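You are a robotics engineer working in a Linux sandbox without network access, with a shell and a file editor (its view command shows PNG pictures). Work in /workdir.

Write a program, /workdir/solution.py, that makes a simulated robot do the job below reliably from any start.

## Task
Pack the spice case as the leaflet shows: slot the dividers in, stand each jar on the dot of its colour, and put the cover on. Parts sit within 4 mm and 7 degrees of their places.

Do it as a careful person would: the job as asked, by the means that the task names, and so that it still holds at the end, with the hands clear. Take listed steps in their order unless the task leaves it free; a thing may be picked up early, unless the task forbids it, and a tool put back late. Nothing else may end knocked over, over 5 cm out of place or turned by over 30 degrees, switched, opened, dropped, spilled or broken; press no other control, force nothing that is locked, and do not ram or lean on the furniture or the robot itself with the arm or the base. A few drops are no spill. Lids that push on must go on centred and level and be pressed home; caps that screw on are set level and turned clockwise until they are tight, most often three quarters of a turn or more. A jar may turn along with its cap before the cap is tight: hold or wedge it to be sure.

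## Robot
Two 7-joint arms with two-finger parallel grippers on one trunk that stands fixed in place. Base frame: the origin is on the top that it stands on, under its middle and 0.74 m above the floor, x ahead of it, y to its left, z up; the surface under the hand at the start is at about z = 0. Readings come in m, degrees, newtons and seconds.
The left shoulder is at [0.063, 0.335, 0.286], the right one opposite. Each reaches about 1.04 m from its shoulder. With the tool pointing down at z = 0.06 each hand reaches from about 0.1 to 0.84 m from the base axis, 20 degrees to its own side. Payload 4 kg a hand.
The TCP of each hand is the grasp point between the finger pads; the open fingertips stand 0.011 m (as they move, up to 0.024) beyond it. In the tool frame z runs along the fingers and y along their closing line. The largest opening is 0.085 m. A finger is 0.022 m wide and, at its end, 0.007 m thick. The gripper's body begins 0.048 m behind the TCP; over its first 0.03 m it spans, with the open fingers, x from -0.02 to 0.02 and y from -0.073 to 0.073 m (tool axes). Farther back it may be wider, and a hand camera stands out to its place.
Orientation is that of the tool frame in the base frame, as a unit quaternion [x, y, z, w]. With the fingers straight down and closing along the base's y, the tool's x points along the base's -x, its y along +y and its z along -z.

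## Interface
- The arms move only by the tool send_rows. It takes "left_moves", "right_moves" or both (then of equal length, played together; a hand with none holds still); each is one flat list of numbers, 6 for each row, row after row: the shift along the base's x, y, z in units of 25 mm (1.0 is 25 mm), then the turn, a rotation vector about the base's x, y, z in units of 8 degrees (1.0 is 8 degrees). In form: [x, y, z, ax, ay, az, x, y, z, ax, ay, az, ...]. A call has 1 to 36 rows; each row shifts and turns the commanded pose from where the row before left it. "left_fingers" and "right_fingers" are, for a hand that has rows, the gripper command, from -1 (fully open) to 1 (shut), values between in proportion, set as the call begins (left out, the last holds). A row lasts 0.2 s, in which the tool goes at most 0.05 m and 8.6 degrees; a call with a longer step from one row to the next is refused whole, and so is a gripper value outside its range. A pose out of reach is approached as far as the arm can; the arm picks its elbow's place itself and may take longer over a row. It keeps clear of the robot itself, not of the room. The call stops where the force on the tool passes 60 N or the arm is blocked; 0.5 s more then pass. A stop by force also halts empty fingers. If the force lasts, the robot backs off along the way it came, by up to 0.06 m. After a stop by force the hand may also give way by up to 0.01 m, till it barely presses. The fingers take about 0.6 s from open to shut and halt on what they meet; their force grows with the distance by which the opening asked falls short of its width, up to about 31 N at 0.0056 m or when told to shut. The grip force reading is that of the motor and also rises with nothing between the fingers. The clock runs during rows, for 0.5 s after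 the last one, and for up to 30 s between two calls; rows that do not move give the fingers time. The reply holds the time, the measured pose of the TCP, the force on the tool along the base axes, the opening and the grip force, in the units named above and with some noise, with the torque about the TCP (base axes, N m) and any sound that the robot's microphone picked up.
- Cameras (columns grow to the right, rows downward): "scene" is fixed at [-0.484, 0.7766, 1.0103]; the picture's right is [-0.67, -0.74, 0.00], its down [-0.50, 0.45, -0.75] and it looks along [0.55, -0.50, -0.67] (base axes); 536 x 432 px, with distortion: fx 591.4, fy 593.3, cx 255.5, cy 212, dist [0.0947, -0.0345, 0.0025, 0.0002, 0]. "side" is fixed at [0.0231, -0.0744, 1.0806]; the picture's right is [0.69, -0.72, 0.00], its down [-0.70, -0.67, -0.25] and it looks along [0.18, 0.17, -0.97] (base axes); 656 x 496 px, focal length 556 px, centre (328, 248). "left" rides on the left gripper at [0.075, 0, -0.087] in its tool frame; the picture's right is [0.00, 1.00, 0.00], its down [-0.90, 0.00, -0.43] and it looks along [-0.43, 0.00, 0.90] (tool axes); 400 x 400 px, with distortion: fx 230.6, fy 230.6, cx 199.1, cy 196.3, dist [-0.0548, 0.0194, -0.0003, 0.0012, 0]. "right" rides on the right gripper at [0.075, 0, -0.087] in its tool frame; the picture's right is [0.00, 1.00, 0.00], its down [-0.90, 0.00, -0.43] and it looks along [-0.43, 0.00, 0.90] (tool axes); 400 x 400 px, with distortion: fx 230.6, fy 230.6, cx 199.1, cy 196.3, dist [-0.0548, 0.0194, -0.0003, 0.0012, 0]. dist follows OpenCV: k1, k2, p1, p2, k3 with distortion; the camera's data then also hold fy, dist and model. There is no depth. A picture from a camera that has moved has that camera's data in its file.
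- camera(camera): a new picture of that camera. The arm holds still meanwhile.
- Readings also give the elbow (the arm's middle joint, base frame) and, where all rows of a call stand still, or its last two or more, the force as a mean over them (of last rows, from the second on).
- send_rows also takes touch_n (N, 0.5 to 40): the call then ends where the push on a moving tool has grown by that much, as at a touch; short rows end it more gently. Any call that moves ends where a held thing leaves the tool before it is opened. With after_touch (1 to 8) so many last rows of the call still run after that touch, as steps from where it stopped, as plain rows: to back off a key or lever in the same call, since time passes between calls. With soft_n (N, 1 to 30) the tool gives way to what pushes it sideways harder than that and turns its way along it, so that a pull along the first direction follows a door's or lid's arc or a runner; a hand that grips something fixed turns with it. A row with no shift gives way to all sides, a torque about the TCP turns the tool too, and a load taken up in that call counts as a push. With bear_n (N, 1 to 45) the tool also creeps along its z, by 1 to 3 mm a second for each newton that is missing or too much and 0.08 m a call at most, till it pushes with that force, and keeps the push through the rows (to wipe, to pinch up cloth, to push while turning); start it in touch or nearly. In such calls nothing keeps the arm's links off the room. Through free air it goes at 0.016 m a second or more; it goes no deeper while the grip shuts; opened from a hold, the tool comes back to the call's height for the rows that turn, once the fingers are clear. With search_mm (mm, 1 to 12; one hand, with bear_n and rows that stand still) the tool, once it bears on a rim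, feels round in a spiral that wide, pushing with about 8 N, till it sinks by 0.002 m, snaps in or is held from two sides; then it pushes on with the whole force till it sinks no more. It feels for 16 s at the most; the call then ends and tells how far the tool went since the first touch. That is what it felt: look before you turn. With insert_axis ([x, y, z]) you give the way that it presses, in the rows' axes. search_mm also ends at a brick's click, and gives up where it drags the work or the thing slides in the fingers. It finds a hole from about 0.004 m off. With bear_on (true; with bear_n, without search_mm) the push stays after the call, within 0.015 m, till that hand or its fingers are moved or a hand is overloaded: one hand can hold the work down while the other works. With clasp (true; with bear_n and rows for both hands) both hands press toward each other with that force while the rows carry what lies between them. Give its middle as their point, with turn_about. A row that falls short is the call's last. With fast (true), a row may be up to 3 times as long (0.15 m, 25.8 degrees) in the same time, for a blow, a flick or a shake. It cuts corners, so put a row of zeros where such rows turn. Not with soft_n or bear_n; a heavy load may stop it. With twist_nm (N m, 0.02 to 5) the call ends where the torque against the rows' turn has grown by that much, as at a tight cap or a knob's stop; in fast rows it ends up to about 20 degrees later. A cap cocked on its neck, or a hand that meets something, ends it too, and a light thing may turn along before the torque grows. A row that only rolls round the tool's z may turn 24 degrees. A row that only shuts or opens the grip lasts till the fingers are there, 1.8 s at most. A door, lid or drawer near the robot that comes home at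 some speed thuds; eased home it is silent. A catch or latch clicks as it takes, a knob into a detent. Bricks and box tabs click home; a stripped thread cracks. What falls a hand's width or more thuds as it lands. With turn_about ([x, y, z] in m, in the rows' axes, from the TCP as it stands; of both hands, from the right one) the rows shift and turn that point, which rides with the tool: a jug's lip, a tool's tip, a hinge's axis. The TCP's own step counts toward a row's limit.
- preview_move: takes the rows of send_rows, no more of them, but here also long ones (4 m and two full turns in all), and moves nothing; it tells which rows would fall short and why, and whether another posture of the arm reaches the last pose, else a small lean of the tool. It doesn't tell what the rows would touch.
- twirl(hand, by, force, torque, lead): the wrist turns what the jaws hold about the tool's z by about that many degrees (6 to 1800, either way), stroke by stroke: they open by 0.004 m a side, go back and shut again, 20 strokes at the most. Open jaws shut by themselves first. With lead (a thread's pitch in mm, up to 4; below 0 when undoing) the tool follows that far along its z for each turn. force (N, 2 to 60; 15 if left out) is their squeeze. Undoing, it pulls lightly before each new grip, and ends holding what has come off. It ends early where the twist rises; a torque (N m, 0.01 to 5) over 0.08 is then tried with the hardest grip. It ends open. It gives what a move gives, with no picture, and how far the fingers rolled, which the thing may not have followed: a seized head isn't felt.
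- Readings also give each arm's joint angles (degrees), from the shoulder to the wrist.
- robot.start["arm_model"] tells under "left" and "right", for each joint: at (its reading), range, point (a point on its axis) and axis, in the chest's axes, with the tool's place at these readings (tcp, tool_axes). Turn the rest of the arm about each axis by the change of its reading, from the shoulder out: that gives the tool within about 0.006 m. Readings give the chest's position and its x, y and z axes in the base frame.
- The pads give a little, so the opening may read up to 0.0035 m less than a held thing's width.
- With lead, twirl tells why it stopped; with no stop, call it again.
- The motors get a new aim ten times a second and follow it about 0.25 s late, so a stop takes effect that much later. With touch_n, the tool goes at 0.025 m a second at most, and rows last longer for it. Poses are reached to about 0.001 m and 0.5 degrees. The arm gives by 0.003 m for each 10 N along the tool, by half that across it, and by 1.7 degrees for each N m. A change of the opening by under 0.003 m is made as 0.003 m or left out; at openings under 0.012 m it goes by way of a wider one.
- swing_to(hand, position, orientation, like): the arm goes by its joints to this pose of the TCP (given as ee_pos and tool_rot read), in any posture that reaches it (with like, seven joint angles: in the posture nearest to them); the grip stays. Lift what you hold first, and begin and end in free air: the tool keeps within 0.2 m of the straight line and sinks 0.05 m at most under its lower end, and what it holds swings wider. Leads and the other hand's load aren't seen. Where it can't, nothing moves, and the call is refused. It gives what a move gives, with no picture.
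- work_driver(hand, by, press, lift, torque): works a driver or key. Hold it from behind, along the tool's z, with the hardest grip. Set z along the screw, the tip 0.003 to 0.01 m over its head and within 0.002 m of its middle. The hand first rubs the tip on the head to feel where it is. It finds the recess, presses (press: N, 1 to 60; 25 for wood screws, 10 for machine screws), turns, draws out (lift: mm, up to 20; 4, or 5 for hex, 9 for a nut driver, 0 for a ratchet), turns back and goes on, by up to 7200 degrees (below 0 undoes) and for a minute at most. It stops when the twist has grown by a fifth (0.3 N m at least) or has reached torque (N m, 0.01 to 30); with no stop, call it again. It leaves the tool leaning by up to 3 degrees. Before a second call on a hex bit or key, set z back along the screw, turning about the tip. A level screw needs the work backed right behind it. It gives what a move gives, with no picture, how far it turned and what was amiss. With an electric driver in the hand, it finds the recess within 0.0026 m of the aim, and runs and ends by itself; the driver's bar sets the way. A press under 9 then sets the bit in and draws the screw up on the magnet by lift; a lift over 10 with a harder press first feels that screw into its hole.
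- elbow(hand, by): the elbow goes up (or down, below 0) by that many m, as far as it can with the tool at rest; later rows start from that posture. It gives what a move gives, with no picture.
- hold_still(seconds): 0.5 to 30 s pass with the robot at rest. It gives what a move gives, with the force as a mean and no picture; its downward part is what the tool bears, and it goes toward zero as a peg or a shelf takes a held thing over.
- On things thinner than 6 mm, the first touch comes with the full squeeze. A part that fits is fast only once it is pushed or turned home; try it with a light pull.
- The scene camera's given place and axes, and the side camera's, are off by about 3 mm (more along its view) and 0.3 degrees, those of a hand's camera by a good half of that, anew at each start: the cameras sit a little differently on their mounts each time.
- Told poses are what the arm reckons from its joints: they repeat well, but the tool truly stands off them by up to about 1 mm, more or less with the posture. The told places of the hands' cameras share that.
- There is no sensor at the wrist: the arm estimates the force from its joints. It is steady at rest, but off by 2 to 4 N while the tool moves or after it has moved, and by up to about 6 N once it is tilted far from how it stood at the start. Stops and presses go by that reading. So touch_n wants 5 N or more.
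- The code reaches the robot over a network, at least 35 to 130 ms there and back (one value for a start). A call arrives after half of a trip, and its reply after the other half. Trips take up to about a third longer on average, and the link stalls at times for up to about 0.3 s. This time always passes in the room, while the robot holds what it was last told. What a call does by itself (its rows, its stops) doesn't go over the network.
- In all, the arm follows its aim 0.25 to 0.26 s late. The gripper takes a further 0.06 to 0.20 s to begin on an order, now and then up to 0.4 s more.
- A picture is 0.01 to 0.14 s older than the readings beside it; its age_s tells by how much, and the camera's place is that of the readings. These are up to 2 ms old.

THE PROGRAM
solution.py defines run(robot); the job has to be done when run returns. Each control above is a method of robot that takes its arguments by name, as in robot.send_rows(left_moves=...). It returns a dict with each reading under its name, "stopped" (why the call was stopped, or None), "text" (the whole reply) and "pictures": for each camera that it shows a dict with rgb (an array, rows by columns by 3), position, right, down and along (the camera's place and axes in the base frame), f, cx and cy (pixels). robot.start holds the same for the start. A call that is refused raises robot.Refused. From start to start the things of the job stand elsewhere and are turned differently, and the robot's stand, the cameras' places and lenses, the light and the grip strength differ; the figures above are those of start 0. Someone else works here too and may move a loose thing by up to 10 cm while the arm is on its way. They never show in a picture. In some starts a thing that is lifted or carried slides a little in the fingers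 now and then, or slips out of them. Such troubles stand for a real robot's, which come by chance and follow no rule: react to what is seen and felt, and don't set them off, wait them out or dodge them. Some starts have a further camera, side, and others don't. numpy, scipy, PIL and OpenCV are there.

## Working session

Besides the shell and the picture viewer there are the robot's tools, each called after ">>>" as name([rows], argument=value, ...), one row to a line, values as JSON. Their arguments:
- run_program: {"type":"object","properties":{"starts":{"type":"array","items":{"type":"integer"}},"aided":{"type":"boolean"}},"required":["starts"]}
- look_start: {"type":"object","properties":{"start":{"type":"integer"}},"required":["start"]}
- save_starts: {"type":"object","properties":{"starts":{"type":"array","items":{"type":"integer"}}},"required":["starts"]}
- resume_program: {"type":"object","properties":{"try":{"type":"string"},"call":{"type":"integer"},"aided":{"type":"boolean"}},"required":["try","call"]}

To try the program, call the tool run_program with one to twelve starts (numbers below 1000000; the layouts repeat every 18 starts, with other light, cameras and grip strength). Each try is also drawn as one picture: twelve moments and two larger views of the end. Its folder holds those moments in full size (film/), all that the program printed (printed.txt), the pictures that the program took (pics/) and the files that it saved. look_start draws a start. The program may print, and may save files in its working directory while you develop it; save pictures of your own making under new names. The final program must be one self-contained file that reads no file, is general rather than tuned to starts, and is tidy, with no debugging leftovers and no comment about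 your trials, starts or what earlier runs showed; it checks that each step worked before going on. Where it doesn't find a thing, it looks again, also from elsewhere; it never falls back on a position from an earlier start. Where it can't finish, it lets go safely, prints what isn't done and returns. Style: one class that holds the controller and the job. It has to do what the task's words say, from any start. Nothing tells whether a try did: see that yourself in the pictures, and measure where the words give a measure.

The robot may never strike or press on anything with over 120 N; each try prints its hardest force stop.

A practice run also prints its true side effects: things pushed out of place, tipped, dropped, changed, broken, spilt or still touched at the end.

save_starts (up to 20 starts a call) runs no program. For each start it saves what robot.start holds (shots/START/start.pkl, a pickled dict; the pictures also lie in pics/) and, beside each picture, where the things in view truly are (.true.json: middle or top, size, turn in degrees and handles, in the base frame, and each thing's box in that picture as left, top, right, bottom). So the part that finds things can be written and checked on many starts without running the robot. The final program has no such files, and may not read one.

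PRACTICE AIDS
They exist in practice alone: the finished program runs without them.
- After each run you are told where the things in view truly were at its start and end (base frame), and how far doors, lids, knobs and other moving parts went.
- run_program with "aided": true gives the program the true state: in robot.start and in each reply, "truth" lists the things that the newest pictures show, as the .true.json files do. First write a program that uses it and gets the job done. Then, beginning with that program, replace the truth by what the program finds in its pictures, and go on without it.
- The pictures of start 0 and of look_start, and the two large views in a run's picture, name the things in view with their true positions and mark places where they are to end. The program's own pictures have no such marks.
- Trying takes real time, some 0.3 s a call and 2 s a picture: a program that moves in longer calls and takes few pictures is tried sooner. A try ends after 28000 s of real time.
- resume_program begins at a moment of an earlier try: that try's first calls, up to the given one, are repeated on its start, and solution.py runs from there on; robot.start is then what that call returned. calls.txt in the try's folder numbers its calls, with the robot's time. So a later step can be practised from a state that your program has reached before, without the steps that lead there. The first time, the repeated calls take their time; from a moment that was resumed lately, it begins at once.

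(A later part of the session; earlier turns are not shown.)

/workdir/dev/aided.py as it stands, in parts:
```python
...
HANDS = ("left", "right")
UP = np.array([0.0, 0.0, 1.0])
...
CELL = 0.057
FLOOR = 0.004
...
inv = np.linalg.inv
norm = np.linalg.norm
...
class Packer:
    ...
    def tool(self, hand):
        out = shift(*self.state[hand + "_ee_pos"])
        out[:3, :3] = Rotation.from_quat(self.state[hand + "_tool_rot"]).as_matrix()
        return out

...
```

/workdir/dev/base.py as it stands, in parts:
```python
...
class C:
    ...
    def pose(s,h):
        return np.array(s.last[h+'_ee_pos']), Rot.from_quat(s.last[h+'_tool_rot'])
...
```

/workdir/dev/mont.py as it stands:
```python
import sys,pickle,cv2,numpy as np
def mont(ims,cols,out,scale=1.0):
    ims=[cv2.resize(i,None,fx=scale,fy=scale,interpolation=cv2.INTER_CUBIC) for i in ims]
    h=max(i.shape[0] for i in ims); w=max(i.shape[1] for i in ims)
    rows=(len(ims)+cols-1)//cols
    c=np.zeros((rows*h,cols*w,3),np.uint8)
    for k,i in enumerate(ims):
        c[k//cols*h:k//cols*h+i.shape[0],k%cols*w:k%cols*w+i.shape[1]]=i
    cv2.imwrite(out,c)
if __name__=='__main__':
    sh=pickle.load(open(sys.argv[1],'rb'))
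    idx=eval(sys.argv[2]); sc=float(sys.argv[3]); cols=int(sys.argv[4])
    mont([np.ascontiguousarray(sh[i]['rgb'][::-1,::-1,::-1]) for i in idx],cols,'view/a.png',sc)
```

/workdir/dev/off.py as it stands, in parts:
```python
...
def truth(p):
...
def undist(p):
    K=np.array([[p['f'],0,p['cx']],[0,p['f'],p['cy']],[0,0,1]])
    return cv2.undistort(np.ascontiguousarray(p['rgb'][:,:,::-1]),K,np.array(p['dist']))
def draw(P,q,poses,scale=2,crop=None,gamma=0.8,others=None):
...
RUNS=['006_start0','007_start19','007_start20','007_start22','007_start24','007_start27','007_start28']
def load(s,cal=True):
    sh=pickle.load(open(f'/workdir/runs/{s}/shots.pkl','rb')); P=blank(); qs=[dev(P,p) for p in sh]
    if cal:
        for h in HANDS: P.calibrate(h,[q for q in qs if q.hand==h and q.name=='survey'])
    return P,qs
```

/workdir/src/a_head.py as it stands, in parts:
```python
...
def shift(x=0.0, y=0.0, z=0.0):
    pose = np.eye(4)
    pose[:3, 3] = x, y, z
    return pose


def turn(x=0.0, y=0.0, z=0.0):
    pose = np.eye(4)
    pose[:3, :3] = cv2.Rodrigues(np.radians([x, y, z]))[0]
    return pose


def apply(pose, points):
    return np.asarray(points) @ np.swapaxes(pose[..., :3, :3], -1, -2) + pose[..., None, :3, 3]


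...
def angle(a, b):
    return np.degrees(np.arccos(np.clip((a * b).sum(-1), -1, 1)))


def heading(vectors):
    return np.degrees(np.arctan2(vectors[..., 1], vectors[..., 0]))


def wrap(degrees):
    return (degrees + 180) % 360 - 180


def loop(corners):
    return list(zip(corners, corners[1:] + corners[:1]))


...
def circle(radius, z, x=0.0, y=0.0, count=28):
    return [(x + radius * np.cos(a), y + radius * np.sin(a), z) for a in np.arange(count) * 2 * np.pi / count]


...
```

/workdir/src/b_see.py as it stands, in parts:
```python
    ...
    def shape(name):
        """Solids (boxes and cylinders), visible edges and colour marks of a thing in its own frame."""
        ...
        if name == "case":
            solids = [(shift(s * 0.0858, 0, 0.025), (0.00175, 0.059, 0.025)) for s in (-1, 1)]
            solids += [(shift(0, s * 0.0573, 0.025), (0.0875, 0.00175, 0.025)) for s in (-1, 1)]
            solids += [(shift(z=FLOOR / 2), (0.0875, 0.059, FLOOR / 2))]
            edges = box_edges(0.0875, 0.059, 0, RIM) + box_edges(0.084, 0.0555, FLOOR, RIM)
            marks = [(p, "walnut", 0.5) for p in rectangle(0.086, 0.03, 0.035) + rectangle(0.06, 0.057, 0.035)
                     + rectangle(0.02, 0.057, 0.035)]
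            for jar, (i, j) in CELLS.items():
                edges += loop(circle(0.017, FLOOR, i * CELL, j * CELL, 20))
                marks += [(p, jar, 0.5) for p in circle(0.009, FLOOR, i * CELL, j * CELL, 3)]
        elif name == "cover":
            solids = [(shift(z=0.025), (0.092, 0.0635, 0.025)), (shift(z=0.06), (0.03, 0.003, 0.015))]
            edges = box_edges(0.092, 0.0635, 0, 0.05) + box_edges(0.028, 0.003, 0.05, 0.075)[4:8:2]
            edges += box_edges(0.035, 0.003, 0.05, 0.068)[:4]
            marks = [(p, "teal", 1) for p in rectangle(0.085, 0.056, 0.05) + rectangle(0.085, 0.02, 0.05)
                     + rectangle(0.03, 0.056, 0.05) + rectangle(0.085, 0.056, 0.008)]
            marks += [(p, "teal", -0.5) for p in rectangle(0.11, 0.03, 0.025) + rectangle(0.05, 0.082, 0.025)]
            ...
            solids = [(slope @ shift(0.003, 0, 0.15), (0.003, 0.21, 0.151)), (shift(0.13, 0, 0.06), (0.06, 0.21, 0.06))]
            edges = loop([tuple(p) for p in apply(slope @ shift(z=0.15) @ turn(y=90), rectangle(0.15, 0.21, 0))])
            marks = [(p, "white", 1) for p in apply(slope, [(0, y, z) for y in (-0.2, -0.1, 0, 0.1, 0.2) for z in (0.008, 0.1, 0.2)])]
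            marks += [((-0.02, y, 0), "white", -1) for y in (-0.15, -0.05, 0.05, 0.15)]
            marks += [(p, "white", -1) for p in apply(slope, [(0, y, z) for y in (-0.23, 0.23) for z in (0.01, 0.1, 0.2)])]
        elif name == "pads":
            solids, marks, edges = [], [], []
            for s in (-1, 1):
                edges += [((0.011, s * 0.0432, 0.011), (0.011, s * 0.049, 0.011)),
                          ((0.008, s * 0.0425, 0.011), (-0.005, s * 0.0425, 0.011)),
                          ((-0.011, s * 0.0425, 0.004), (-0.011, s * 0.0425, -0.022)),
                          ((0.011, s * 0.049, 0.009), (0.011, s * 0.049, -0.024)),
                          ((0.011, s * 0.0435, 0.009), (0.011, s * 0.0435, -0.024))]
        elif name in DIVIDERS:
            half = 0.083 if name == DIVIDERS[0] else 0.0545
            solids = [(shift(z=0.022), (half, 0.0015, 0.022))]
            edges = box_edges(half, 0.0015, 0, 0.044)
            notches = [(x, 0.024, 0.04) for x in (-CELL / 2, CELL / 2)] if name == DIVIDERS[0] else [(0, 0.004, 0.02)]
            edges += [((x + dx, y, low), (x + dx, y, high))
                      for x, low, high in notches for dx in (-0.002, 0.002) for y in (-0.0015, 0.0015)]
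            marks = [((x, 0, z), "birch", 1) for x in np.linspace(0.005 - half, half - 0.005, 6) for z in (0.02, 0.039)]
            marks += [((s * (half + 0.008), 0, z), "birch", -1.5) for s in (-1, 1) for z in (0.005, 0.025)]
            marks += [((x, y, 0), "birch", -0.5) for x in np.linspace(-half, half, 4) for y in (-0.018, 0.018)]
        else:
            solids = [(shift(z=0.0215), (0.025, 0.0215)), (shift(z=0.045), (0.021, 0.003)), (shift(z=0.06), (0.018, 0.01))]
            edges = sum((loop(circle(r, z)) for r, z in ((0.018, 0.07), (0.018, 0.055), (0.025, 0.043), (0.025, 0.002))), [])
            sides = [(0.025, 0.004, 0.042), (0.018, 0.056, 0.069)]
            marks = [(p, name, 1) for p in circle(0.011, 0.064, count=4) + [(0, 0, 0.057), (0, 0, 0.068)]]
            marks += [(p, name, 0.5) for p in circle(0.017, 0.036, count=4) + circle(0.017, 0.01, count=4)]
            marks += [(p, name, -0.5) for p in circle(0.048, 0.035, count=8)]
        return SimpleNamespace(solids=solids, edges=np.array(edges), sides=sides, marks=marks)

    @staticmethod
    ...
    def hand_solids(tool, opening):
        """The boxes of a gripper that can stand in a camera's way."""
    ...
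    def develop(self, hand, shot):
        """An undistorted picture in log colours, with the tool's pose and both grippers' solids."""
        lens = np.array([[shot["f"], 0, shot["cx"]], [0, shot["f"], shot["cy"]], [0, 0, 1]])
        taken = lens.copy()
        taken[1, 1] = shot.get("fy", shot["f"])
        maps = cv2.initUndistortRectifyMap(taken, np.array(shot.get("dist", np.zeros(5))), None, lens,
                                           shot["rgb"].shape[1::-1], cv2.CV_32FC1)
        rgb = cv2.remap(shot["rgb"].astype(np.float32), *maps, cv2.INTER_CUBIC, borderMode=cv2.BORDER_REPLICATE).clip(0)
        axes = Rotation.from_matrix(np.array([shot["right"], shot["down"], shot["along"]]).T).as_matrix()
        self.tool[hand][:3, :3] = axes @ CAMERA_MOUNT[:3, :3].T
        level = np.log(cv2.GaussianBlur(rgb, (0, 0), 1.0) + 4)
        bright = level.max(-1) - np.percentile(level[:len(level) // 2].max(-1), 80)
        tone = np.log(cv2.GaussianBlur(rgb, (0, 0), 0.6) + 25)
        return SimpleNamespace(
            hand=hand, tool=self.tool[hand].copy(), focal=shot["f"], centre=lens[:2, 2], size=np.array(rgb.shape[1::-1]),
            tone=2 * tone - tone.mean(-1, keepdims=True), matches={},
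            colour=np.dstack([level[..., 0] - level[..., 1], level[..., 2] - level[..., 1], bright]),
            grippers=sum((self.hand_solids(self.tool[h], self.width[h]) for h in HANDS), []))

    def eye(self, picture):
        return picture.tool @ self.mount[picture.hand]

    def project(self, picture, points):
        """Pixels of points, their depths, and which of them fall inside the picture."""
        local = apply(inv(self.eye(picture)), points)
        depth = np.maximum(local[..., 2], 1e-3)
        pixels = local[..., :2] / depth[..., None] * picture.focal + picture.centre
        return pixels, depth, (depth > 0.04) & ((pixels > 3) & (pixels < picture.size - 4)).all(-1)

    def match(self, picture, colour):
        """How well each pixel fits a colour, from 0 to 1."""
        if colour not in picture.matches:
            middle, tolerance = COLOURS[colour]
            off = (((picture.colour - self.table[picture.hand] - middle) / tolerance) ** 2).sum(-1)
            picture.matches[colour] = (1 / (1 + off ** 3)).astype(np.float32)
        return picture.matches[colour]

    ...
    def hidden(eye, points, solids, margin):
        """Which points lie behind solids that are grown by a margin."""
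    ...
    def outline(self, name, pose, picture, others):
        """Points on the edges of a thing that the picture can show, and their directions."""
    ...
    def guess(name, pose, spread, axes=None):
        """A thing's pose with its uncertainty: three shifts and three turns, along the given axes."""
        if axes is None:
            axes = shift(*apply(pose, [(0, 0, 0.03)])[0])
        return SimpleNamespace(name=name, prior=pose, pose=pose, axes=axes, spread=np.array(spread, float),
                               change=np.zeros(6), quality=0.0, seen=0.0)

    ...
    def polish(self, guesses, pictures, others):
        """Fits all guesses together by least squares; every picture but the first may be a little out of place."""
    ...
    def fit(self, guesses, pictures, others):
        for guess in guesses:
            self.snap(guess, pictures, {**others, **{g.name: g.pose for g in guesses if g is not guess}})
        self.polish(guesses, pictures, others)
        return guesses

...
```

```bash
cd /workdir && python3 - <<'E'
s=open('src/b_see.py').read()
a=s.index("                edges += [((0.011, s * 0.0432, 0.011)"); b=s.index("        elif name in DIVIDERS:")
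s=s[:a]+'''                edges += [((0.0104, s * 0.0432, 0.009), (0.0104, s * 0.049, 0.009)),
                          ((0.007, s * 0.04225, 0.011), (-0.005, s * 0.04225, 0.011)),
                          ((-0.011, s * 0.0426, 0.004), (-0.011, s * 0.0426, -0.022)),
                          ((0.011, s * 0.04895, 0.005), (0.011, s * 0.04895, -0.023)),
                          ((0.011, s * 0.0436, 0.005), (0.011, s * 0.0436, -0.023)),
                          ((0.011, s * 0.044, -0.0257), (0.011, s * 0.0485, -0.0257))]
'''+s[b:]
open('src/b_see.py','w').write(s)
E
cd dev && cat > t3.py <<'E'
from off import *
from scipy.optimize import least_squares
D=[]
for s in RUNS:
    P,qs=load(s)
    for h in HANDS:
        pics=[q for q in qs if q.hand==h and q.name=='calib']+[q for q in qs if q.hand==h and q.name=='survey'][-1:]
        T=truth(pics[0].raw)[0]['case']
        full=P.shape('case'); P.shapes['case']=full
        gs=[P.fit([P.guess('case',T,(.003,.003,0,0,0,2))],[q],{})[0] for q in pics]
        print(s,h,'per view',[(np.round((g.change*g.spread*[1e3,1e3,1e3,1,1,1])[[0,1,5]],1).tolist(),round(g.quality,2)) for g in gs])
        # dot centres
        obs=[]
        for q,g in zip(pics,gs):
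            for (i,j) in CELLS.values():
                P.shapes['case']=SimpleNamespace(solids=full.solids,sides=[],edges=np.array(loop(circle(0.0172,FLOOR,i*CELL,j*CELL,20))))
                d=P.guess('case',g.pose,(.003,.003,0,0,0,0)); P.polish([d],[q],{})
                pts=P.outline('case',g.pose,q,{})[0]
                if len(pts)>=20 and len(pts)%20==0 and d.quality>0.6: obs.append((q,np.array([i*CELL,j*CELL,FLOOR]),P.project(q,apply(d.pose,[(i*CELL,j*CELL,FLOOR)]))[0][0]))
        M0=P.mount[h].copy()
        def mk(x): return shift(*x[:3]*1e-3)@shift(*CAMERA_MOUNT[:3,3])@turn(*x[3:6])@shift(*-CAMERA_MOUNT[:3,3])@CAMERA_MOUNT
        def f(x):
            P.mount[h]=mk(x); C=shift(x[6]*1e-3,x[7]*1e-3,0)@T@turn(z=x[8])
            return np.r_[np.concatenate([P.project(q,apply(C,[X]))[0][0]-uv for q,X,uv in obs])/0.2,x[:3]/3,x[3:6]/0.3]
        r=least_squares(f,np.zeros(9)); P.mount[h]=M0
        dM=lambda X:(apply(mk(r.x)@inv(M0),[X])[0]-X)*1000
        print('     n',len(obs),'rms %.2f'%(0.2*r.fun[:-6].std()),'mount',r.x[:6],'pads',(M0[:3,3]-CAMERA_MOUNT[:3,3])*1000,'case',r.x[6:],'diff at tcp',dM(np.zeros(3)),'far',dM(np.array([.03,0,.14])))
        D.append(np.r_[dM(np.zeros(3)),dM(np.array([.03,0,.14])),r.x[3:6]])
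print(np.mean(D,0),np.std(D,0))
E
python3 t3.py
```

```text
006_start0 left per view [([0.2, -0.4, -0.1], np.float64(0.58)), ([-0.5, -0.3, -0.1], np.float64(0.54)), ([-0.4, 0.9, -0.2], np.float64(0.53)), ([-0.1, -0.4, -0.1], np.float64(0.63))]
     n 7 rms 0.02 mount [ 0.79  3.11  0.17 -0.1   0.01 -0.03] pads [-0.17  2.99  0.63] case [-0.1   0.12 -0.15] diff at tcp [ 0.87  0.13 -0.54] far [ 0.73  0.12 -0.51]
006_start0 right per view [([0.4, 0.3, -0.2], np.float64(0.45)), ([0.4, -0.5, -0.2], np.float64(0.43)), ([-0.2, -0.6, -0.3], np.float64(0.44)), ([0.5, -1.0, 0.1], np.float64(0.52))]Traceback (most recent call last):
  File "/workdir/dev/t3.py", line 25, in <module>
    r=least_squares(f,np.zeros(9)); P.mount[h]=M0
    return func(*args, **kwargs)
    vector_fun = VectorFunction(
        fun_wrapped,
    ...<6 lines>...
        workers=workers
    )
    self._update_fun()
    ~~~~~~~~~~~~~~~~^^
    self.f = self.fun_wrapped(xp_copy(self.x))
             ~~~~~~~~~~~~~~~~^^^^^^^^^^^^^^^^^
    return np.atleast_1d(self.fun(x))
                         ~~~~~~~~^^^
    return self.f(x, *self.args, **self.kwargs)
           ~~~~~~^^^^^^^^^^^^^^^^^^^^^^^^^^^^^^
  File "/workdir/dev/t3.py", line 24, in f
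    return np.r_[np.concatenate([P.project(q,apply(C,[X]))[0][0]-uv for q,X,uv in obs])/0.2,x[:3]/3,x[3:6]/0.3]
                 ~~~~~~~~~~~~~~^^^^^^^^^^^^^^^^^^^^^^^^^^^^^^^^^^^^^^^^^^^^^^^^^^^^^^^^
ValueError: need at least one array to concatenate
```

```bash
cd /workdir/dev && cat > t4.py <<'E'
from off import *
ims=[]
for s,i in (('006_start0',10),('007_start19',4),('007_start22',11),('007_start27',3)):
    P,qs=load(s); q=qs[i]; T=truth(q.raw)[0]['case']
    g=P.fit([P.guess('case',T,(.003,.003,0,0,0,2))],[q],{})[0]
    ims.append(draw(P,q,{'case':g.pose},3,(g.pose[:3,3],125),0.7))
mont(ims,2,'/workdir/view/a.png')
E
python3 t4.py
```

```text
(no output)
```

View /workdir/view/a.png

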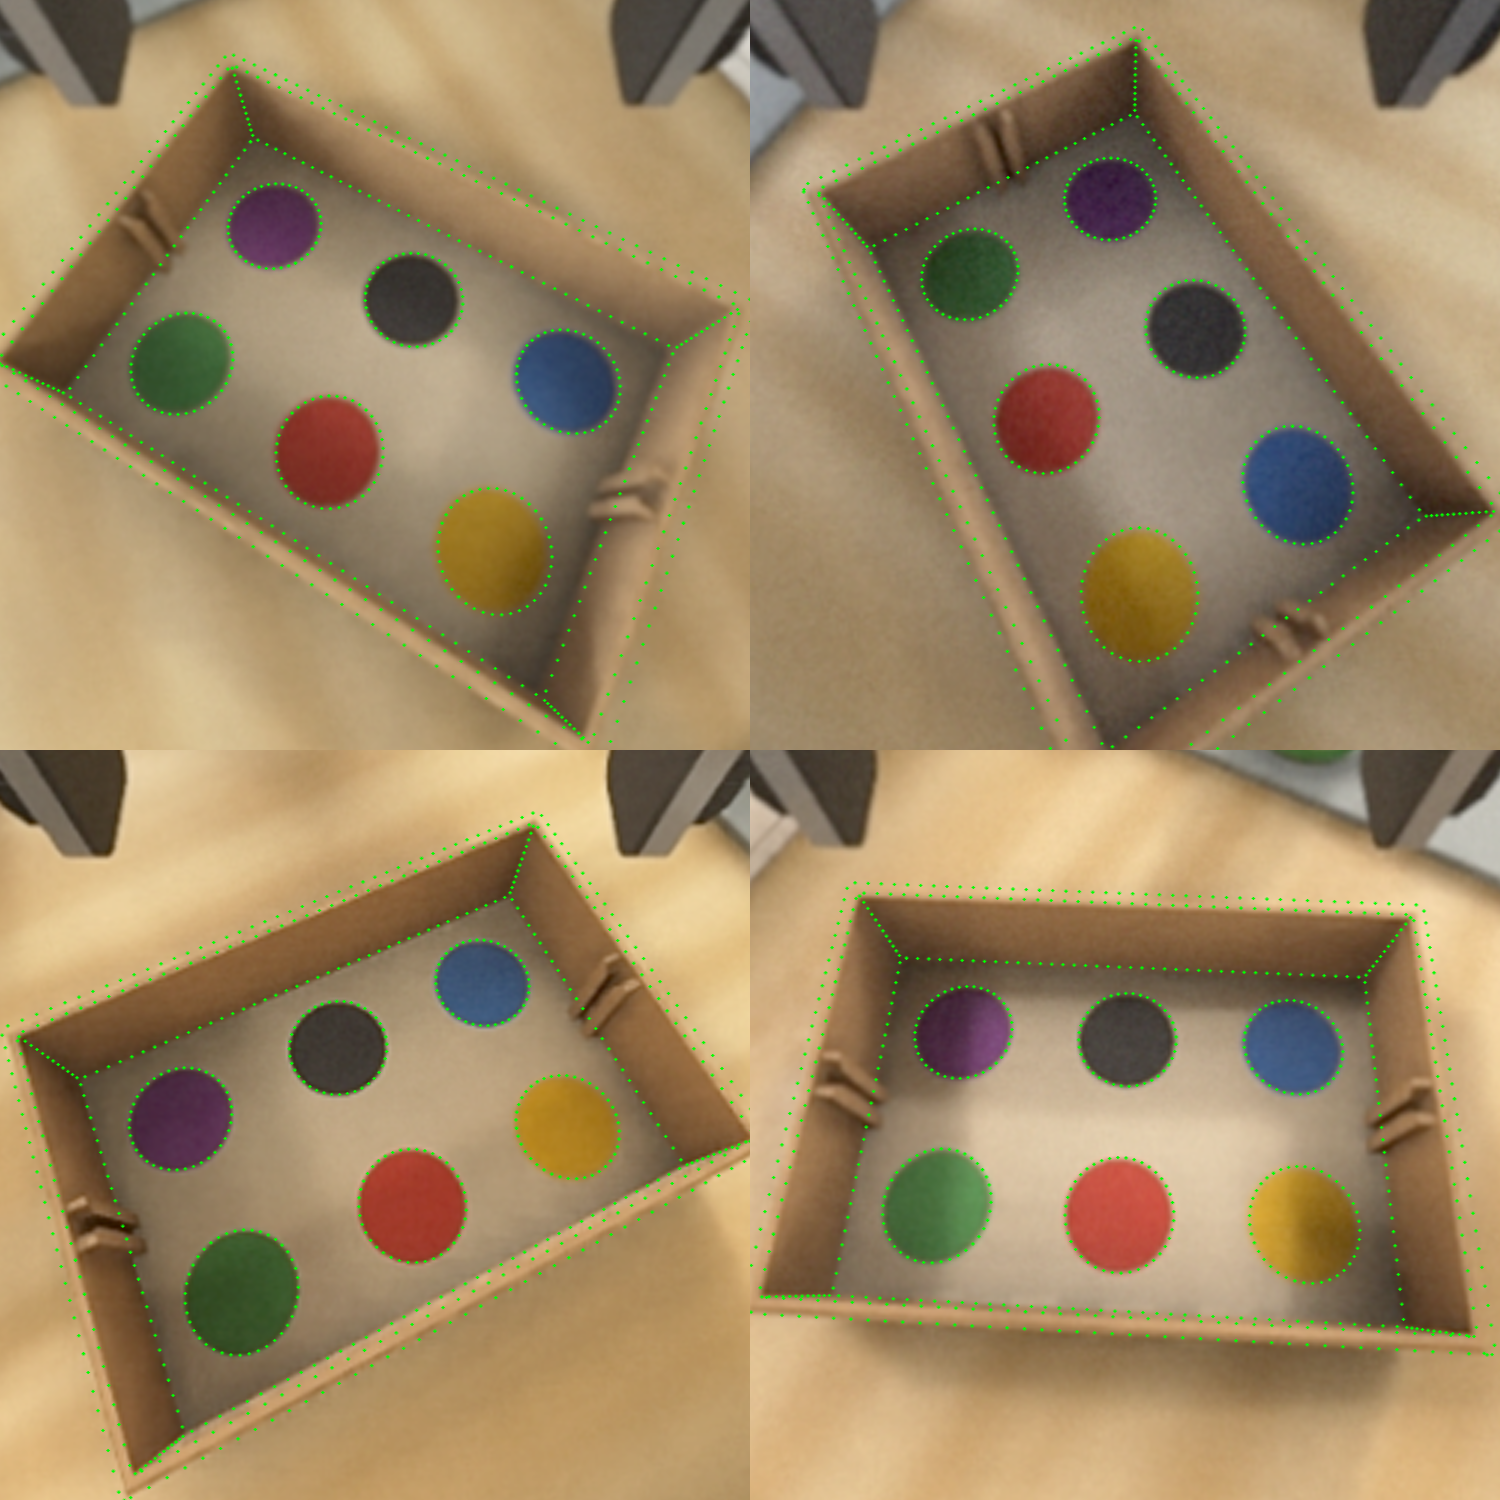

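```bash
cd /workdir && sed -i 's/circle(0.017, FLOOR/circle(0.0165, FLOOR/' src/b_see.py && cd dev && sed -i 's/circle(0.0172/circle(0.0165/; s/len(pts)>=20 and len(pts)%20==0 and d.quality>0.6/len(pts)>=20 and d.quality>0.55 and P.project(q,pts)[0][:,1].min()>6/; s/^        print(s,h,.per view.*$/        print(s,h,np.array([np.r_[(g.change*g.spread*[1e3,1e3,1e3,1,1,1])[[0,1,5]],g.quality] for g in gs]).ravel())/' t3.py && python3 t3.py
```

```text
006_start0 left [ 0.08 -0.32 -0.14  0.59 -0.45 -0.01 -0.14  0.58 -0.37  0.61 -0.22  0.56 -0.11 -0.3  -0.11  0.67]
     n 24 rms 0.06 mount [ 0.25  3.22 -0.28 -0.06  0.07  0.02] pads [-0.17  2.99  0.63] case [-0.26  0.19 -0.23] diff at tcp [ 0.41  0.12 -0.91] far [ 0.41  0.04 -0.91]
006_start0 right [-0.07  0.64 -0.13  0.51 -0.36  0.34 -0.34  0.5  -0.29  0.05 -0.37  0.49  0.45 -0.88  0.09  0.55]
     n 18 rms 0.09 mount [-0.46  0.55  0.4  -0.02 -0.05 -0.01] pads [-1.19  0.08  1.22] case [-0.26  0.4  -0.18] diff at tcp [ 0.55  0.34 -0.98] far [ 0.25 -0.09 -0.91]
007_start19 left [-0.09 -1.55 -0.28  0.59 -0.9  -0.8  -0.34  0.57 -0.39 -0.59 -0.17  0.51 -0.49 -0.09 -0.1   0.56]
     n 19 rms 0.12 mount [-2.02 -1.12  1.93 -0.15 -0.15 -0.23] pads [-3.11 -1.09  2.05] case [-0.32 -0.98 -0.05] diff at tcp [ 0.84  0.28 -0.34] far [ 0.4   0.21 -0.25]
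007_start19 right [-0.31 -0.08 -0.39  0.56 -0.8  -0.13 -0.41  0.53 -0.72 -0.37 -0.45  0.56  0.03 -0.61 -0.47  0.68]
     n 24 rms 0.08 mount [ 0.65  0.77  0.26 -0.23 -0.15 -0.05] pads [-0.26  1.02  1.17] case [-0.63 -0.2  -0.26] diff at tcp [ 0.66  0.01 -1.12] far [ 0.26  0.04 -1.04]
007_start20 left [1.04 0.23 0.12 0.66 0.51 0.42 0.19 0.57 0.83 0.51 0.09 0.59 0.79 2.   0.28 0.66]
     n 21 rms 0.10 mount [ 2.29 -0.13  1.88 -0.04 -0.31  0.01] pads [ 0.81 -0.2   2.13] case [0.79 0.43 0.06] diff at tcp [ 0.97  0.05 -0.71] far [ 0.13  0.03 -0.53]
007_start20 right [ 0.93  0.76  0.26  0.58  0.71  0.61  0.25  0.6   1.14  0.46  0.22  0.55  1.63 -1.54  0.1   0.58]
     n 22 rms 0.10 mount [ 1.61 -1.04  0.45 -0.2  -0.37  0.02] pads [-0.37 -0.43  0.41] case [0.97 0.61 0.21] diff at tcp [ 1.28 -0.44 -0.56] far [ 0.16 -0.19 -0.33]
007_start22 left [ 1.02  0.85 -0.12  0.54  0.63  1.58 -0.19  0.51  0.91  1.15  0.01  0.5   0.73  2.39 -0.12  0.61]
     n 22 rms 0.09 mount [-1.1  -0.41  3.04 -0.09 -0.05  0.03] pads [-1.66 -0.52  4.43] case [ 0.88  1.1  -0.1 ] diff at tcp [ 0.42  0.12 -1.51] far [ 0.18  0.17 -1.46]
007_start22 right [ 0.83  0.98 -0.17  0.64  0.31  0.8  -0.23  0.59  0.69  0.73 -0.21  0.65  1.22  0.38 -0.19  0.73]
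     n 24 rms 0.07 mount [-0.76 -1.63  1.32 -0.2  -0.17 -0.03] pads [-1.58 -0.86  1.64] case [ 0.66  0.83 -0.12] diff at tcp [ 0.56 -0.45 -0.55] far [ 0.14 -0.12 -0.46]
007_start24 left [ 0.41 -0.74  0.57  0.6   0.19 -0.67  0.51  0.57  0.56 -0.44  0.41  0.52  0.28 -0.29  0.43  0.65]
     n 24 rms 0.07 mount [ 2.59  2.18 -1.24 -0.02 -0.08  0.03] pads [ 1.75  1.92 -0.41] case [ 0.3  -0.58  0.46] diff at tcp [ 0.58  0.14 -1.05] far [ 0.17  0.08 -0.97]
007_start24 right [ 0.09 -0.02  0.53  0.56  0.19 -0.08  0.39  0.54  0.36 -0.4   0.42  0.57  1.08 -0.89  0.14  0.65]
     n 20 rms 0.07 mount [-0.21 -0.2   1.94 -0.06  0.01 -0.08] pads [-0.4  -0.1   2.89] case [ 0.14 -0.12  0.61] diff at tcp [ 0.14  0.06 -0.99] far [ 0.06 -0.1  -0.98]
007_start27 left [ 0.33 -0.29  0.09  0.57  0.15  0.15  0.11  0.57  0.61  0.04  0.11  0.57 -0.34  1.83 -0.03  0.59]
     n 20 rms 0.05 mount [ 0.09  0.01  2.4  -0.   -0.1  -0.07] pads [-0.75  0.1   2.99] case [0.4  0.01 0.13] diff at tcp [ 0.58  0.02 -0.81] far [ 0.15  0.2  -0.72]
007_start27 right [ 0.46  0.69  0.13  0.61 -0.12  0.63  0.03  0.6   0.04 -0.08  0.06  0.58  1.    0.23  0.02  0.66]
     n 20 rms 0.04 mount [-1.05 -0.4  -0.52 -0.15 -0.02 -0.09] pads [-1.72  0.    0.21] case [0.28 0.29 0.08] diff at tcp [ 0.57 -0.22 -0.82] far [ 0.41  0.01 -0.79]
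007_start28 left [-0.34 -0.18 -0.26  0.57 -0.35  0.48 -0.31  0.54  0.01  0.64 -0.3   0.56 -0.84  0.76 -0.27  0.62]
     n 21 rms 0.09 mount [ 2.44  0.15 -2.64 -0.26 -0.01 -0.21] pads [ 1.97  0.76 -1.56] case [-0.01  0.22 -0.15] diff at tcp [ 0.38 -0.1  -1.16] far [ 0.24  0.28 -1.13]
007_start28 right [ 1.03  0.06 -0.24  0.6   0.56  0.05 -0.27  0.63  0.79  0.61 -0.39  0.57  1.77 -1.67 -0.21  0.73]
     n 21 rms 0.16 mount [ 1.08 -1.74  1.51 -0.3  -0.3   0.17] pads [ 0.04 -1.16  1.98] case [ 0.88  0.24 -0.41] diff at tcp [ 0.67 -0.44 -0.79] far [ 0.08  0.03 -0.67]
[ 0.61 -0.04 -0.88  0.22  0.04 -0.8  -0.13 -0.12 -0.04] [0.27 0.25 0.28 0.11 0.13 0.32 0.1  0.13 0.1 ]
```

```bash
cd /workdir && python3 - <<'E'
s=open('src/b_see.py').read()
s=s.replace('[[shot["f"], 0, shot["cx"]], [0, shot["f"], shot["cy"]], [0, 0, 1]]','[[shot["f"], 0, shot["cx"] - 0.5], [0, shot["f"], shot["cy"] - 0.5], [0, 0, 1]]')
a=s.index("                edges += [((0.0104, s * 0.0432, 0.009)"); b=s.index("        elif name in DIVIDERS:")
s=s[:a]+'''                edges += [((0.0107, s * 0.0432, 0.008), (0.0107, s * 0.049, 0.008)),
                          ((0.0073, s * 0.04225, 0.01), (-0.005, s * 0.04225, 0.01)),
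                          ((-0.0107, s * 0.0426, 0.003), (-0.0107, s * 0.0426, -0.023)),
                          ((0.0113, s * 0.04895, 0.004), (0.0113, s * 0.04895, -0.024)),
                          ((0.0113, s * 0.0436, 0.004), (0.0113, s * 0.0436, -0.024)),
                          ((0.0113, s * 0.044, -0.0267), (0.0113, s * 0.0485, -0.0267))]
'''+s[b:]
open('src/b_see.py','w').write(s)
E
cd dev && sed -i "s/K=np.array(\[\[p\['f'\],0,p\['cx'\]\],\[0,p\['f'\],p\['cy'\]\]/K=np.array([[p['f'],0,p['cx']-.5],[0,p['f'],p['cy']-.5]/" off.py && python3 t3.py | grep -v "^0" | cut -c1-20,110-
```

```text
     n 24 rms 0.06 m21] diff at tcp [0.04 0.1  0.34] far [ 0.22 -0.12  0.3 ]
     n 18 rms 0.08 m16] diff at tcp [0.36 0.13 0.17] far [ 0.08 -0.3   0.22]
     n 19 rms 0.11 m1 ] diff at tcp [0.44 0.15 0.76] far [0.27 0.04 0.79]
     n 24 rms 0.07 m diff at tcp [0.33 0.06 0.08] far [ 0.13 -0.12  0.12]
     n 21 rms 0.10 m diff at tcp [0.59 0.01 0.49] far [-0.08 -0.13  0.64]
     n 22 rms 0.08 m diff at tcp [ 0.9  -0.48  0.6 ] far [ 0.05 -0.35  0.78]
     n 22 rms 0.09 m14] diff at tcp [ 0.09  0.03 -0.31] far [ 0.05  0.   -0.3 ]
     n 24 rms 0.07 m08] diff at tcp [ 0.19 -0.4   0.69] far [-0.06 -0.28  0.74]
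     n 24 rms 0.07 m49] diff at tcp [0.27 0.16 0.11] far [ 0.04 -0.08  0.16]
     n 20 rms 0.07 m59] diff at tcp [-0.2   0.01  0.2 ] far [-0.12 -0.26  0.19]
     n 20 rms 0.05 m diff at tcp [ 0.21 -0.07  0.36] far [-0.02  0.05  0.4 ]
     n 20 rms 0.03 m diff at tcp [ 0.25 -0.19  0.37] far [ 0.24 -0.13  0.37]
     n 21 rms 0.07 m19] diff at tcp [ 0.09 -0.23  0.03] far [0.1  0.11 0.02]
     n 21 rms 0.16 m4 ] diff at tcp [ 0.31 -0.47  0.41] far [-0.11 -0.13  0.5 ]
[ 0.28 -0.08  0.31  
```

```bash
cd /workdir && cat > src/c_find.py <<'E'
    # ------------------------------------------------------------------ finding things

    def evidence(self, pictures, colour, points):
        """How much the pictures that show these points (rows by columns by 3) show the colour there."""
        total = count = 0.0
        for picture in pictures:
            pixels, _, inside = self.project(picture, points)
            pixels = pixels.astype(np.float32)
            inside = inside * cv2.remap(picture.clear, pixels, None, cv2.INTER_NEAREST)
            total = total + inside * cv2.remap(self.match(picture, colour), pixels, None, cv2.INTER_LINEAR)
            count = count + inside
        return total / (count + 0.2)

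    def colouring(self, name, pose, pictures):
        """How well the colours at a pose fit the thing: about 1 at best, 0 where there is nothing like it."""
        marks = self.shapes[name].marks
        total = sum(weight * self.evidence(pictures, colour, apply(pose, [[point]]))[0, 0] for point, colour, weight in marks)
        return total / sum(max(weight, 0) for _, _, weight in marks)

    def scan(self, name, pictures, stances, area, count):
        """The poses in an area (x from, x to, y from, y to) at which the thing's colour marks fit best."""
        step, marks = 0.005, self.shapes[name].marks
        points = np.array([point for point, _, _ in marks])
        pad = int(norm(points, axis=1).max() / step) + 2
        xs, ys = (np.arange(low - pad * step, high + pad * step, step) for low, high in (area[:2], area[2:]))
        floor = np.dstack([*np.meshgrid(xs, ys, indexing="ij"), np.zeros((len(xs), len(ys)))])
        layers, peaks = {}, []
        for stance in stances:
            score = 0.0
            for (_, colour, weight), (i, j, k) in zip(marks, np.round(apply(stance, points) / step).astype(int)):
                if (colour, k) not in layers:
                    layers[colour, k] = self.evidence(pictures, colour, floor + (0, 0, k * step))
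                score = score + weight * layers[colour, k][pad + i:len(xs) - pad + i, pad + j:len(ys) - pad + j]
            tops = np.argwhere((score == cv2.dilate(score, np.ones((9, 9)))) & (score > 0.5))
            for i, j in tops[np.argsort(-score[tuple(tops.T)])[:count]]:
                peaks.append((score[i, j], shift(xs[pad + i], ys[pad + j]) @ stance))
        chosen = []
        for _, pose in sorted(peaks, key=lambda peak: -peak[0]):
            if len(chosen) < count and not any(self.alike(name, pose, other, 0.02, 35) for other in chosen):
                chosen.append(pose)
        return chosen

    @staticmethod
    def alike(name, a, b, distance, degrees):
        """Whether two poses of a thing are nearly the same, its symmetries aside."""
        turned = angle(a[:3, 2], b[:3, 2])
        if name not in CELLS:
            twist = angle(a[:3, 0], b[:3, 0])
            turned = max(turned, twist if name == "case" else min(twist, 180 - twist))
        return turned < degrees and norm(apply(a, [(0, 0, 0.025)]) - apply(b, [(0, 0, 0.025)])) < distance

    @staticmethod
    def stances(name):
        """The ways in which a thing can rest on or just above the table."""
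        if name in CELLS:
            return [shift(z=0.005)] + [shift(z=0.029) @ turn(z=z) @ turn(y=90) @ shift(z=-0.035) for z in range(0, 360, 30)]
        if name == "leaflet":
            return [turn(z=z) for z in range(-30, 31, 5)]
        if name == "case":
            return [turn(z=z) for z in range(0, 360, 6)]
        return [shift(z=0.007) @ turn(z=z) for z in range(0, 180, 5)]

    def loose_guess(self, name, pose, scale=1.0):
        """A guess for a thing that rests somewhere near a pose."""
        if name in CELLS:
            spread, axes = (0.005, 0.005, 0.005, 9, 9, 0), pose @ shift(z=0.035)
        elif name in DIVIDERS:
            spread, axes = (0.005, 0.004, 0.003, 1, 0.5, 3), pose @ shift(z=0.022)
        elif name == "cover":
            spread, axes = (0.006, 0.006, 0.003, 2.5, 2.5, 3), pose @ shift(z=0.04)
        else:
            spread, axes = (0.005, 0.005, 0, 0, 0, 3), pose
        return self.guess(name, pose, np.multiply(spread, scale), axes)

    def find(self, name, pictures, others, area=(-0.05, 0.75, -0.75, 0.75), count=5):
        """All likely poses of a thing in the pictures, the best first."""
        guesses = []
        for pose in self.scan(name, pictures, self.stances(name), area, count):
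            guess = self.fit([self.loose_guess(name, pose)], pictures, others)[0]
            guess = self.fit([self.loose_guess(name, guess.pose, 0.6)], pictures, others)[0]
            guess.colour = self.colouring(name, guess.pose, pictures)
            guesses.append(guess)
        return sorted(guesses, key=lambda g: -g.quality - g.colour)

E
python3 - <<'E'
s=open('src/b_see.py').read()
old=s[s.index("        return SimpleNamespace(\n            hand=hand, tool"):s.index("    def eye(self")]
new='''        picture = SimpleNamespace(
            hand=hand, tool=self.tool[hand].copy(), focal=shot["f"], centre=lens[:2, 2], size=np.array(rgb.shape[1::-1]),
            tone=2 * tone - tone.mean(-1, keepdims=True), matches={},
            colour=np.dstack([level[..., 0] - level[..., 1], level[..., 2] - level[..., 1], bright]),
            grippers=sum((self.hand_solids(self.tool[h], self.width[h]) for h in HANDS), []))
        pixels = np.dstack(np.meshgrid(*(np.arange(1.5, n, 4) for n in picture.size)))
        rays = np.dstack([(pixels - picture.centre) / picture.focal, np.ones(pixels.shape[:2])])
        eye = self.eye(picture)
        clear = ~self.hidden(eye[:3, 3], apply(eye, rays.reshape(-1, 3)), picture.grippers, 0.002)
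        picture.clear = cv2.resize(clear.reshape(rays.shape[:2]).astype(np.float32), rgb.shape[1::-1])
        return picture

'''
s=s.replace(old,new); open('src/b_see.py','w').write(s)
E
cd dev && cat > t5.py <<'E'
from off import *
ims=[]
P,qs=load('007_start22')
for i in (10,14,16,21,31,39,51,52):
    q=qs[i]; im=(255*(undist(q.raw)/255.)**0.6).astype(np.uint8)
    cs,_=cv2.findContours((q.clear<0.5).astype(np.uint8),cv2.RETR_LIST,cv2.CHAIN_APPROX_NONE); cv2.drawContours(im,cs,-1,(0,0,255),1); ims.append(im[::-1,::-1].copy())
mont(ims,4,'/workdir/view/a.png')
E
python3 t5.py; cat > t6.py <<'E'
from off import *
def err(name,T,Tt,tilt):
    h={'case':.025,'cover':.0375,'leaflet':0}.get(name,.035 if name in CELLS else .022)
    d=(apply(T,[(0,0,h)])-apply(Tt,[(0,0,h)]))[0]*1000
    dy=wrap(heading(T[:3,0])-heading(Tt[:3,0])); dy=dy if name=='case' else (dy+90)%180-90
    return d, angle(T[:3,2],UP)-tilt, 0 if name in CELLS else dy
def alltruth(qs):
    T={};tl={}
    for q in qs:
        a,b=truth(q.raw)
        if DIVIDERS[1] in a and DIVIDERS[2] not in a: a.pop(DIVIDERS[1])
        T.update(a); tl.update(b)
    return T,tl
if __name__=='__main__':
  for s in sys.argv[1:] or RUNS:
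    P,qs=load(s); sv=[q for q in qs if q.name=='survey']; T,tl=alltruth(sv); print(s); found={}
    for name in ['leaflet','case','cover',*DIVIDERS[:2],*CELLS]:
        t=time.time(); gs=P.find(name,sv,found)
        if not gs: print('  ',name,'NONE'); continue
        take=gs[:2] if name==DIVIDERS[1] else gs[:1]
        for g in take:
            k=name if name!=DIVIDERS[1] else min(DIVIDERS[1:],key=lambda k:norm(T[k][:3,3]-g.pose[:3,3]))
            e=err(name,g.pose,T[k],tl[k]); found[k]=g.pose
            print('   %-9s'%name[:9],e[0].round(1),'tilt %d %+.1f yaw %+.1f'%(tl[k],e[1],e[2]),'q %.2f c %.2f n %d'%(g.quality,g.colour,g.seen),'| next',[(round(float(x.quality),2),round(float(x.colour),2)) for x in gs if not any(P.alike(name,x.pose,y.pose,.01,20) for y in take)][:2],'%.1fs'%(time.time()-t), 'BAD' if norm(e[0])>6 or abs(e[1])>8 else '')
E
python3 t6.py 006_start0 007_start19 007_start22 007_start24
```

```text
006_start0
   leaflet   [1.5 0.6 0. ] tilt 0 +0.0 yaw +0.0 q 0.80 c 0.54 n 219 | next [(0.62, 0.39), (0.59, 0.33)] 1.0s 
   case      [ 0.2 -0.   0. ] tilt 0 +0.0 yaw -0.2 q 0.63 c 0.63 n 1384 | next [(0.63, 0.22), (0.37, 0.23)] 3.6s 
   cover     [ 0.3 -0.1 -2.5] tilt 0 +0.8 yaw -0.3 q 0.78 c 0.84 n 180 | next [(0.43, 0.41), (0.4, 0.43)] 0.9s 
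   long divi [ 0.4 -0.7 -0.4] tilt 0 +0.3 yaw +0.4 q 0.71 c 0.67 n 187 | next [(0.52, 0.53), (0.39, 0.43)] 0.9s 
   first cro [-0.7  0.2 -2.2] tilt 0 +0.2 yaw +0.7 q 0.66 c 0.73 n 126 | next [(0.21, 0.6), (0.21, 0.55)] 0.7s 
   first cro [107.2  68.9  -0.5] tilt 0 +0.7 yaw -89.6 q 0.55 c 0.61 n 59 | next [(0.21, 0.6), (0.21, 0.55)] 0.7s BAD
   mint      [-0.7 -0.2 -1.5] tilt 0 +1.8 yaw +0.0 q 0.65 c 0.67 n 171 | next [(0.36, 0.51), (0.36, 0.35)] 1.3s 
   paprika   [-0.1  0.2 -0.3] tilt 0 +0.6 yaw +0.0 q 0.61 c 0.79 n 228 | next [(0.4, 0.68), (0.4, 0.6)] 1.5s 
   turmeric  [-1.2 -1.2 -0.6] tilt 14 -3.0 yaw +0.0 q 0.56 c 0.56 n 267 | next [(0.41, 0.48), (0.38, 0.47)] 1.5s 
   sumac     [ 0.3  0.1 -1.1] tilt 0 +1.4 yaw +0.0 q 0.66 c 0.73 n 302 | next [(0.38, 0.53), (0.3, 0.56)] 1.9s 
   pepper    [ 330.  -440.   -15.2] tilt 0 +90.4 yaw +0.0 q 0.31 c 0.73 n 45 | next [(0.28, 0.75), (0.27, 0.74)] 1.1s BAD
   salt      [-0.   0.1 -1.6] tilt 0 +1.8 yaw +0.0 q 0.60 c 0.65 n 196 | next [(0.34, 0.31), (0.34, 0.28)] 1.5s 
007_start19
   leaflet   [ 0.8 -0.7  0. ] tilt 0 +0.0 yaw -0.0 q 0.88 c 0.65 n 208 | next [(0.59, 0.48), (0.64, 0.43)] 0.9s 
   case      [ 0. -1.  0.] tilt 0 +0.0 yaw -0.4 q 0.67 c 0.68 n 1446 | next [(0.67, 0.27), (0.45, 0.21)] 3.8s 
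   cover     [ 0.2 -0.  -3. ] tilt 0 +0.3 yaw -0.2 q 0.69 c 0.90 n 444 | next [(0.35, 0.43), (0.42, 0.29)] 1.2s 
   long divi [215.1 201.9  -2. ] tilt 0 +0.0 yaw -24.5 q 0.24 c 0.48 n 70 | next [(0.26, 0.41), (0.39, 0.2)] 0.9s BAD
   first cro [-1.  -1.1 -2. ] tilt 0 +0.7 yaw -0.4 q 0.56 c 0.66 n 206 | next [(0.2, 0.36), (0.48, -0.13)] 0.7s 
   first cro [478.9 -83.5  -2.4] tilt 0 +0.1 yaw -18.5 q 0.36 c 0.52 n 15 | next [(0.2, 0.36), (0.48, -0.13)] 0.7s BAD
   mint      [-0.7  0.1  0.7] tilt 0 +0.4 yaw +0.0 q 0.74 c 0.72 n 70 | next [(0.28, 0.54), (0.26, 0.55)] 0.9s 
   paprika   [-1.4 -0.4 -1.2] tilt 0 +1.7 yaw +0.0 q 0.58 c 0.78 n 243 | next [(0.33, 0.55), (0.32, 0.49)] 1.5s 
   turmeric  [-1.3 -0.7  0.3] tilt 0 +4.4 yaw +0.0 q 0.55 c 0.67 n 184 | next [(0.33, 0.59), (0.35, 0.53)] 1.5s 
   sumac     [ 2.2 -0.1  0.1] tilt 90 +2.9 yaw +0.0 q 0.65 c 0.58 n 94 | next [(0.55, 0.53), (0.42, 0.54)] 1.3s 
   pepper    [-0.7  0.3 -4.3] tilt 0 +0.6 yaw +0.0 q 0.71 c 0.84 n 137 | next [(0.45, 0.66), (0.46, 0.64)] 1.2s 
   salt      [-0.1 -0.3  0.9] tilt 0 +3.4 yaw +0.0 q 0.67 c 0.64 n 125 | next [(0.35, 0.56), (0.33, 0.54)] 1.2s 
007_start22
   leaflet   [1.1 1.  0. ] tilt 0 +0.0 yaw +0.1 q 0.88 c 0.46 n 211 | next [(0.61, 0.41), (0.65, 0.3)] 0.8s 
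   case      [1. 1. 0.] tilt 0 +0.0 yaw -0.2 q 0.73 c 0.68 n 1378 | next [(0.73, 0.27), (0.48, 0.27)] 2.8s 
   cover     [-1.3  1.4 -2.3] tilt 5 +0.7 yaw +0.3 q 0.74 c 0.88 n 385 | next [(0.47, 0.47), (0.32, 0.41)] 0.8s 
   long divi [199.6 200.1  -2.4] tilt 0 +0.1 yaw -11.9 q 0.24 c 0.55 n 69 | next [(0.18, 0.57), (0.3, 0.45)] 0.6s BAD
   first cro [ 291.8 -466.7   -4.3] tilt 0 +0.2 yaw +66.6 q 0.26 c 0.54 n 94 | next [(0.19, 0.57), (0.17, 0.58)] 0.5s BAD
   first cro [250.7  78.8  -1.9] tilt 0 +0.2 yaw +58.4 q 0.28 c 0.49 n 51 | next [(0.19, 0.57), (0.17, 0.58)] 0.5s BAD
   mint      [ 0.8 -3.3 -0.5] tilt 12 -9.1 yaw +0.0 q 0.71 c 0.65 n 69 | next [(0.34, 0.49), (0.28, 0.48)] 0.8s BAD
   paprika   [-1.2  0.2 -3.5] tilt 0 +1.8 yaw +0.0 q 0.64 c 0.82 n 188 | next [(0.36, 0.61), (0.42, 0.49)] 1.1s 
   turmeric  [ -1.7   1.5 -10.9] tilt 0 +2.2 yaw +0.0 q 0.59 c 0.86 n 138 | next [(0.35, 0.55), (0.36, 0.52)] 1.0s BAD
   sumac     [ 2.8  2.3 -2.9] tilt 0 +6.2 yaw +0.0 q 0.68 c 0.70 n 66 | next [(0.38, 0.58), (0.34, 0.59)] 1.0s 
   pepper    [ 0.6  1.1 -3.1] tilt 0 +1.9 yaw +0.0 q 0.67 c 0.64 n 194 | next [(0.46, 0.56), (0.4, 0.6)] 1.0s 
   salt      [-0.1 -0.4  0.5] tilt 0 +5.3 yaw +0.0 q 0.69 c 0.59 n 179 | next [(0.3, 0.36), (0.31, 0.29)] 1.3s 
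007_start24
   leaflet   [1.1 0.8 0. ] tilt 0 +0.0 yaw +0.1 q 0.83 c 0.64 n 229 | next [(0.7, 0.39), (0.62, 0.37)] 0.7s 
   case      [ 1.  -0.6  0. ] tilt 0 +0.0 yaw +0.4 q 0.67 c 0.67 n 1397 | next [(0.67, 0.28), (0.43, 0.26)] 2.7s 
   cover     [-0.6  0.3 -3.2] tilt 4 -1.0 yaw -0.3 q 0.72 c 0.83 n 200 | next [(0.45, 0.51), (0.5, 0.3)] 0.7s 
   long divi [ 38.7 137.3  -2.5] tilt 0 +0.6 yaw -89.5 q 0.35 c 0.50 n 151 | next [(0.23, 0.57), (0.29, 0.49)] 0.7s BAD
   first cro [-1.1 -0.8 -1.9] tilt 0 +0.7 yaw +0.5 q 0.59 c 0.65 n 160 | next [(0.22, 0.46), (0.25, 0.38)] 0.5s 
   first cro [284.2  82.8  -2.3] tilt 0 +0.0 yaw +33.2 q 0.19 c 0.61 n 47 | next [(0.22, 0.46), (0.25, 0.38)] 0.5s BAD
   mint      [-0.5 -1.6 -2. ] tilt 90 -1.5 yaw +0.0 q 0.68 c 0.43 n 288 | next [(0.39, 0.44), (0.41, 0.42)] 1.5s 
   paprika   [-0.2  1.  -1.2] tilt 13 -2.1 yaw +0.0 q 0.69 c 0.73 n 263 | next [(0.41, 0.58), (0.42, 0.55)] 1.3s 
   turmeric  [-1.3  1.5 -1.7] tilt 17 +4.7 yaw +0.0 q 0.67 c 0.81 n 135 | next [(0.38, 0.66), (0.34, 0.65)] 1.1s 
   sumac     [-0.4  0.7 -2. ] tilt 0 +2.1 yaw +0.0 q 0.65 c 0.71 n 292 | next [(0.4, 0.56), (0.34, 0.5)] 1.5s 
   pepper    [-189.2 -281.1   -9. ] tilt 13 +75.8 yaw +0.0 q 0.38 c 0.78 n 93 | next [(0.36, 0.77), (0.32, 0.75)] 1.1s BAD
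   salt      [ 0.2  1.8 -2.4] tilt 0 +3.2 yaw +0.0 q 0.66 c 0.67 n 185 | next [(0.35, 0.32), (0.35, 0.31)] 1.3s 
```

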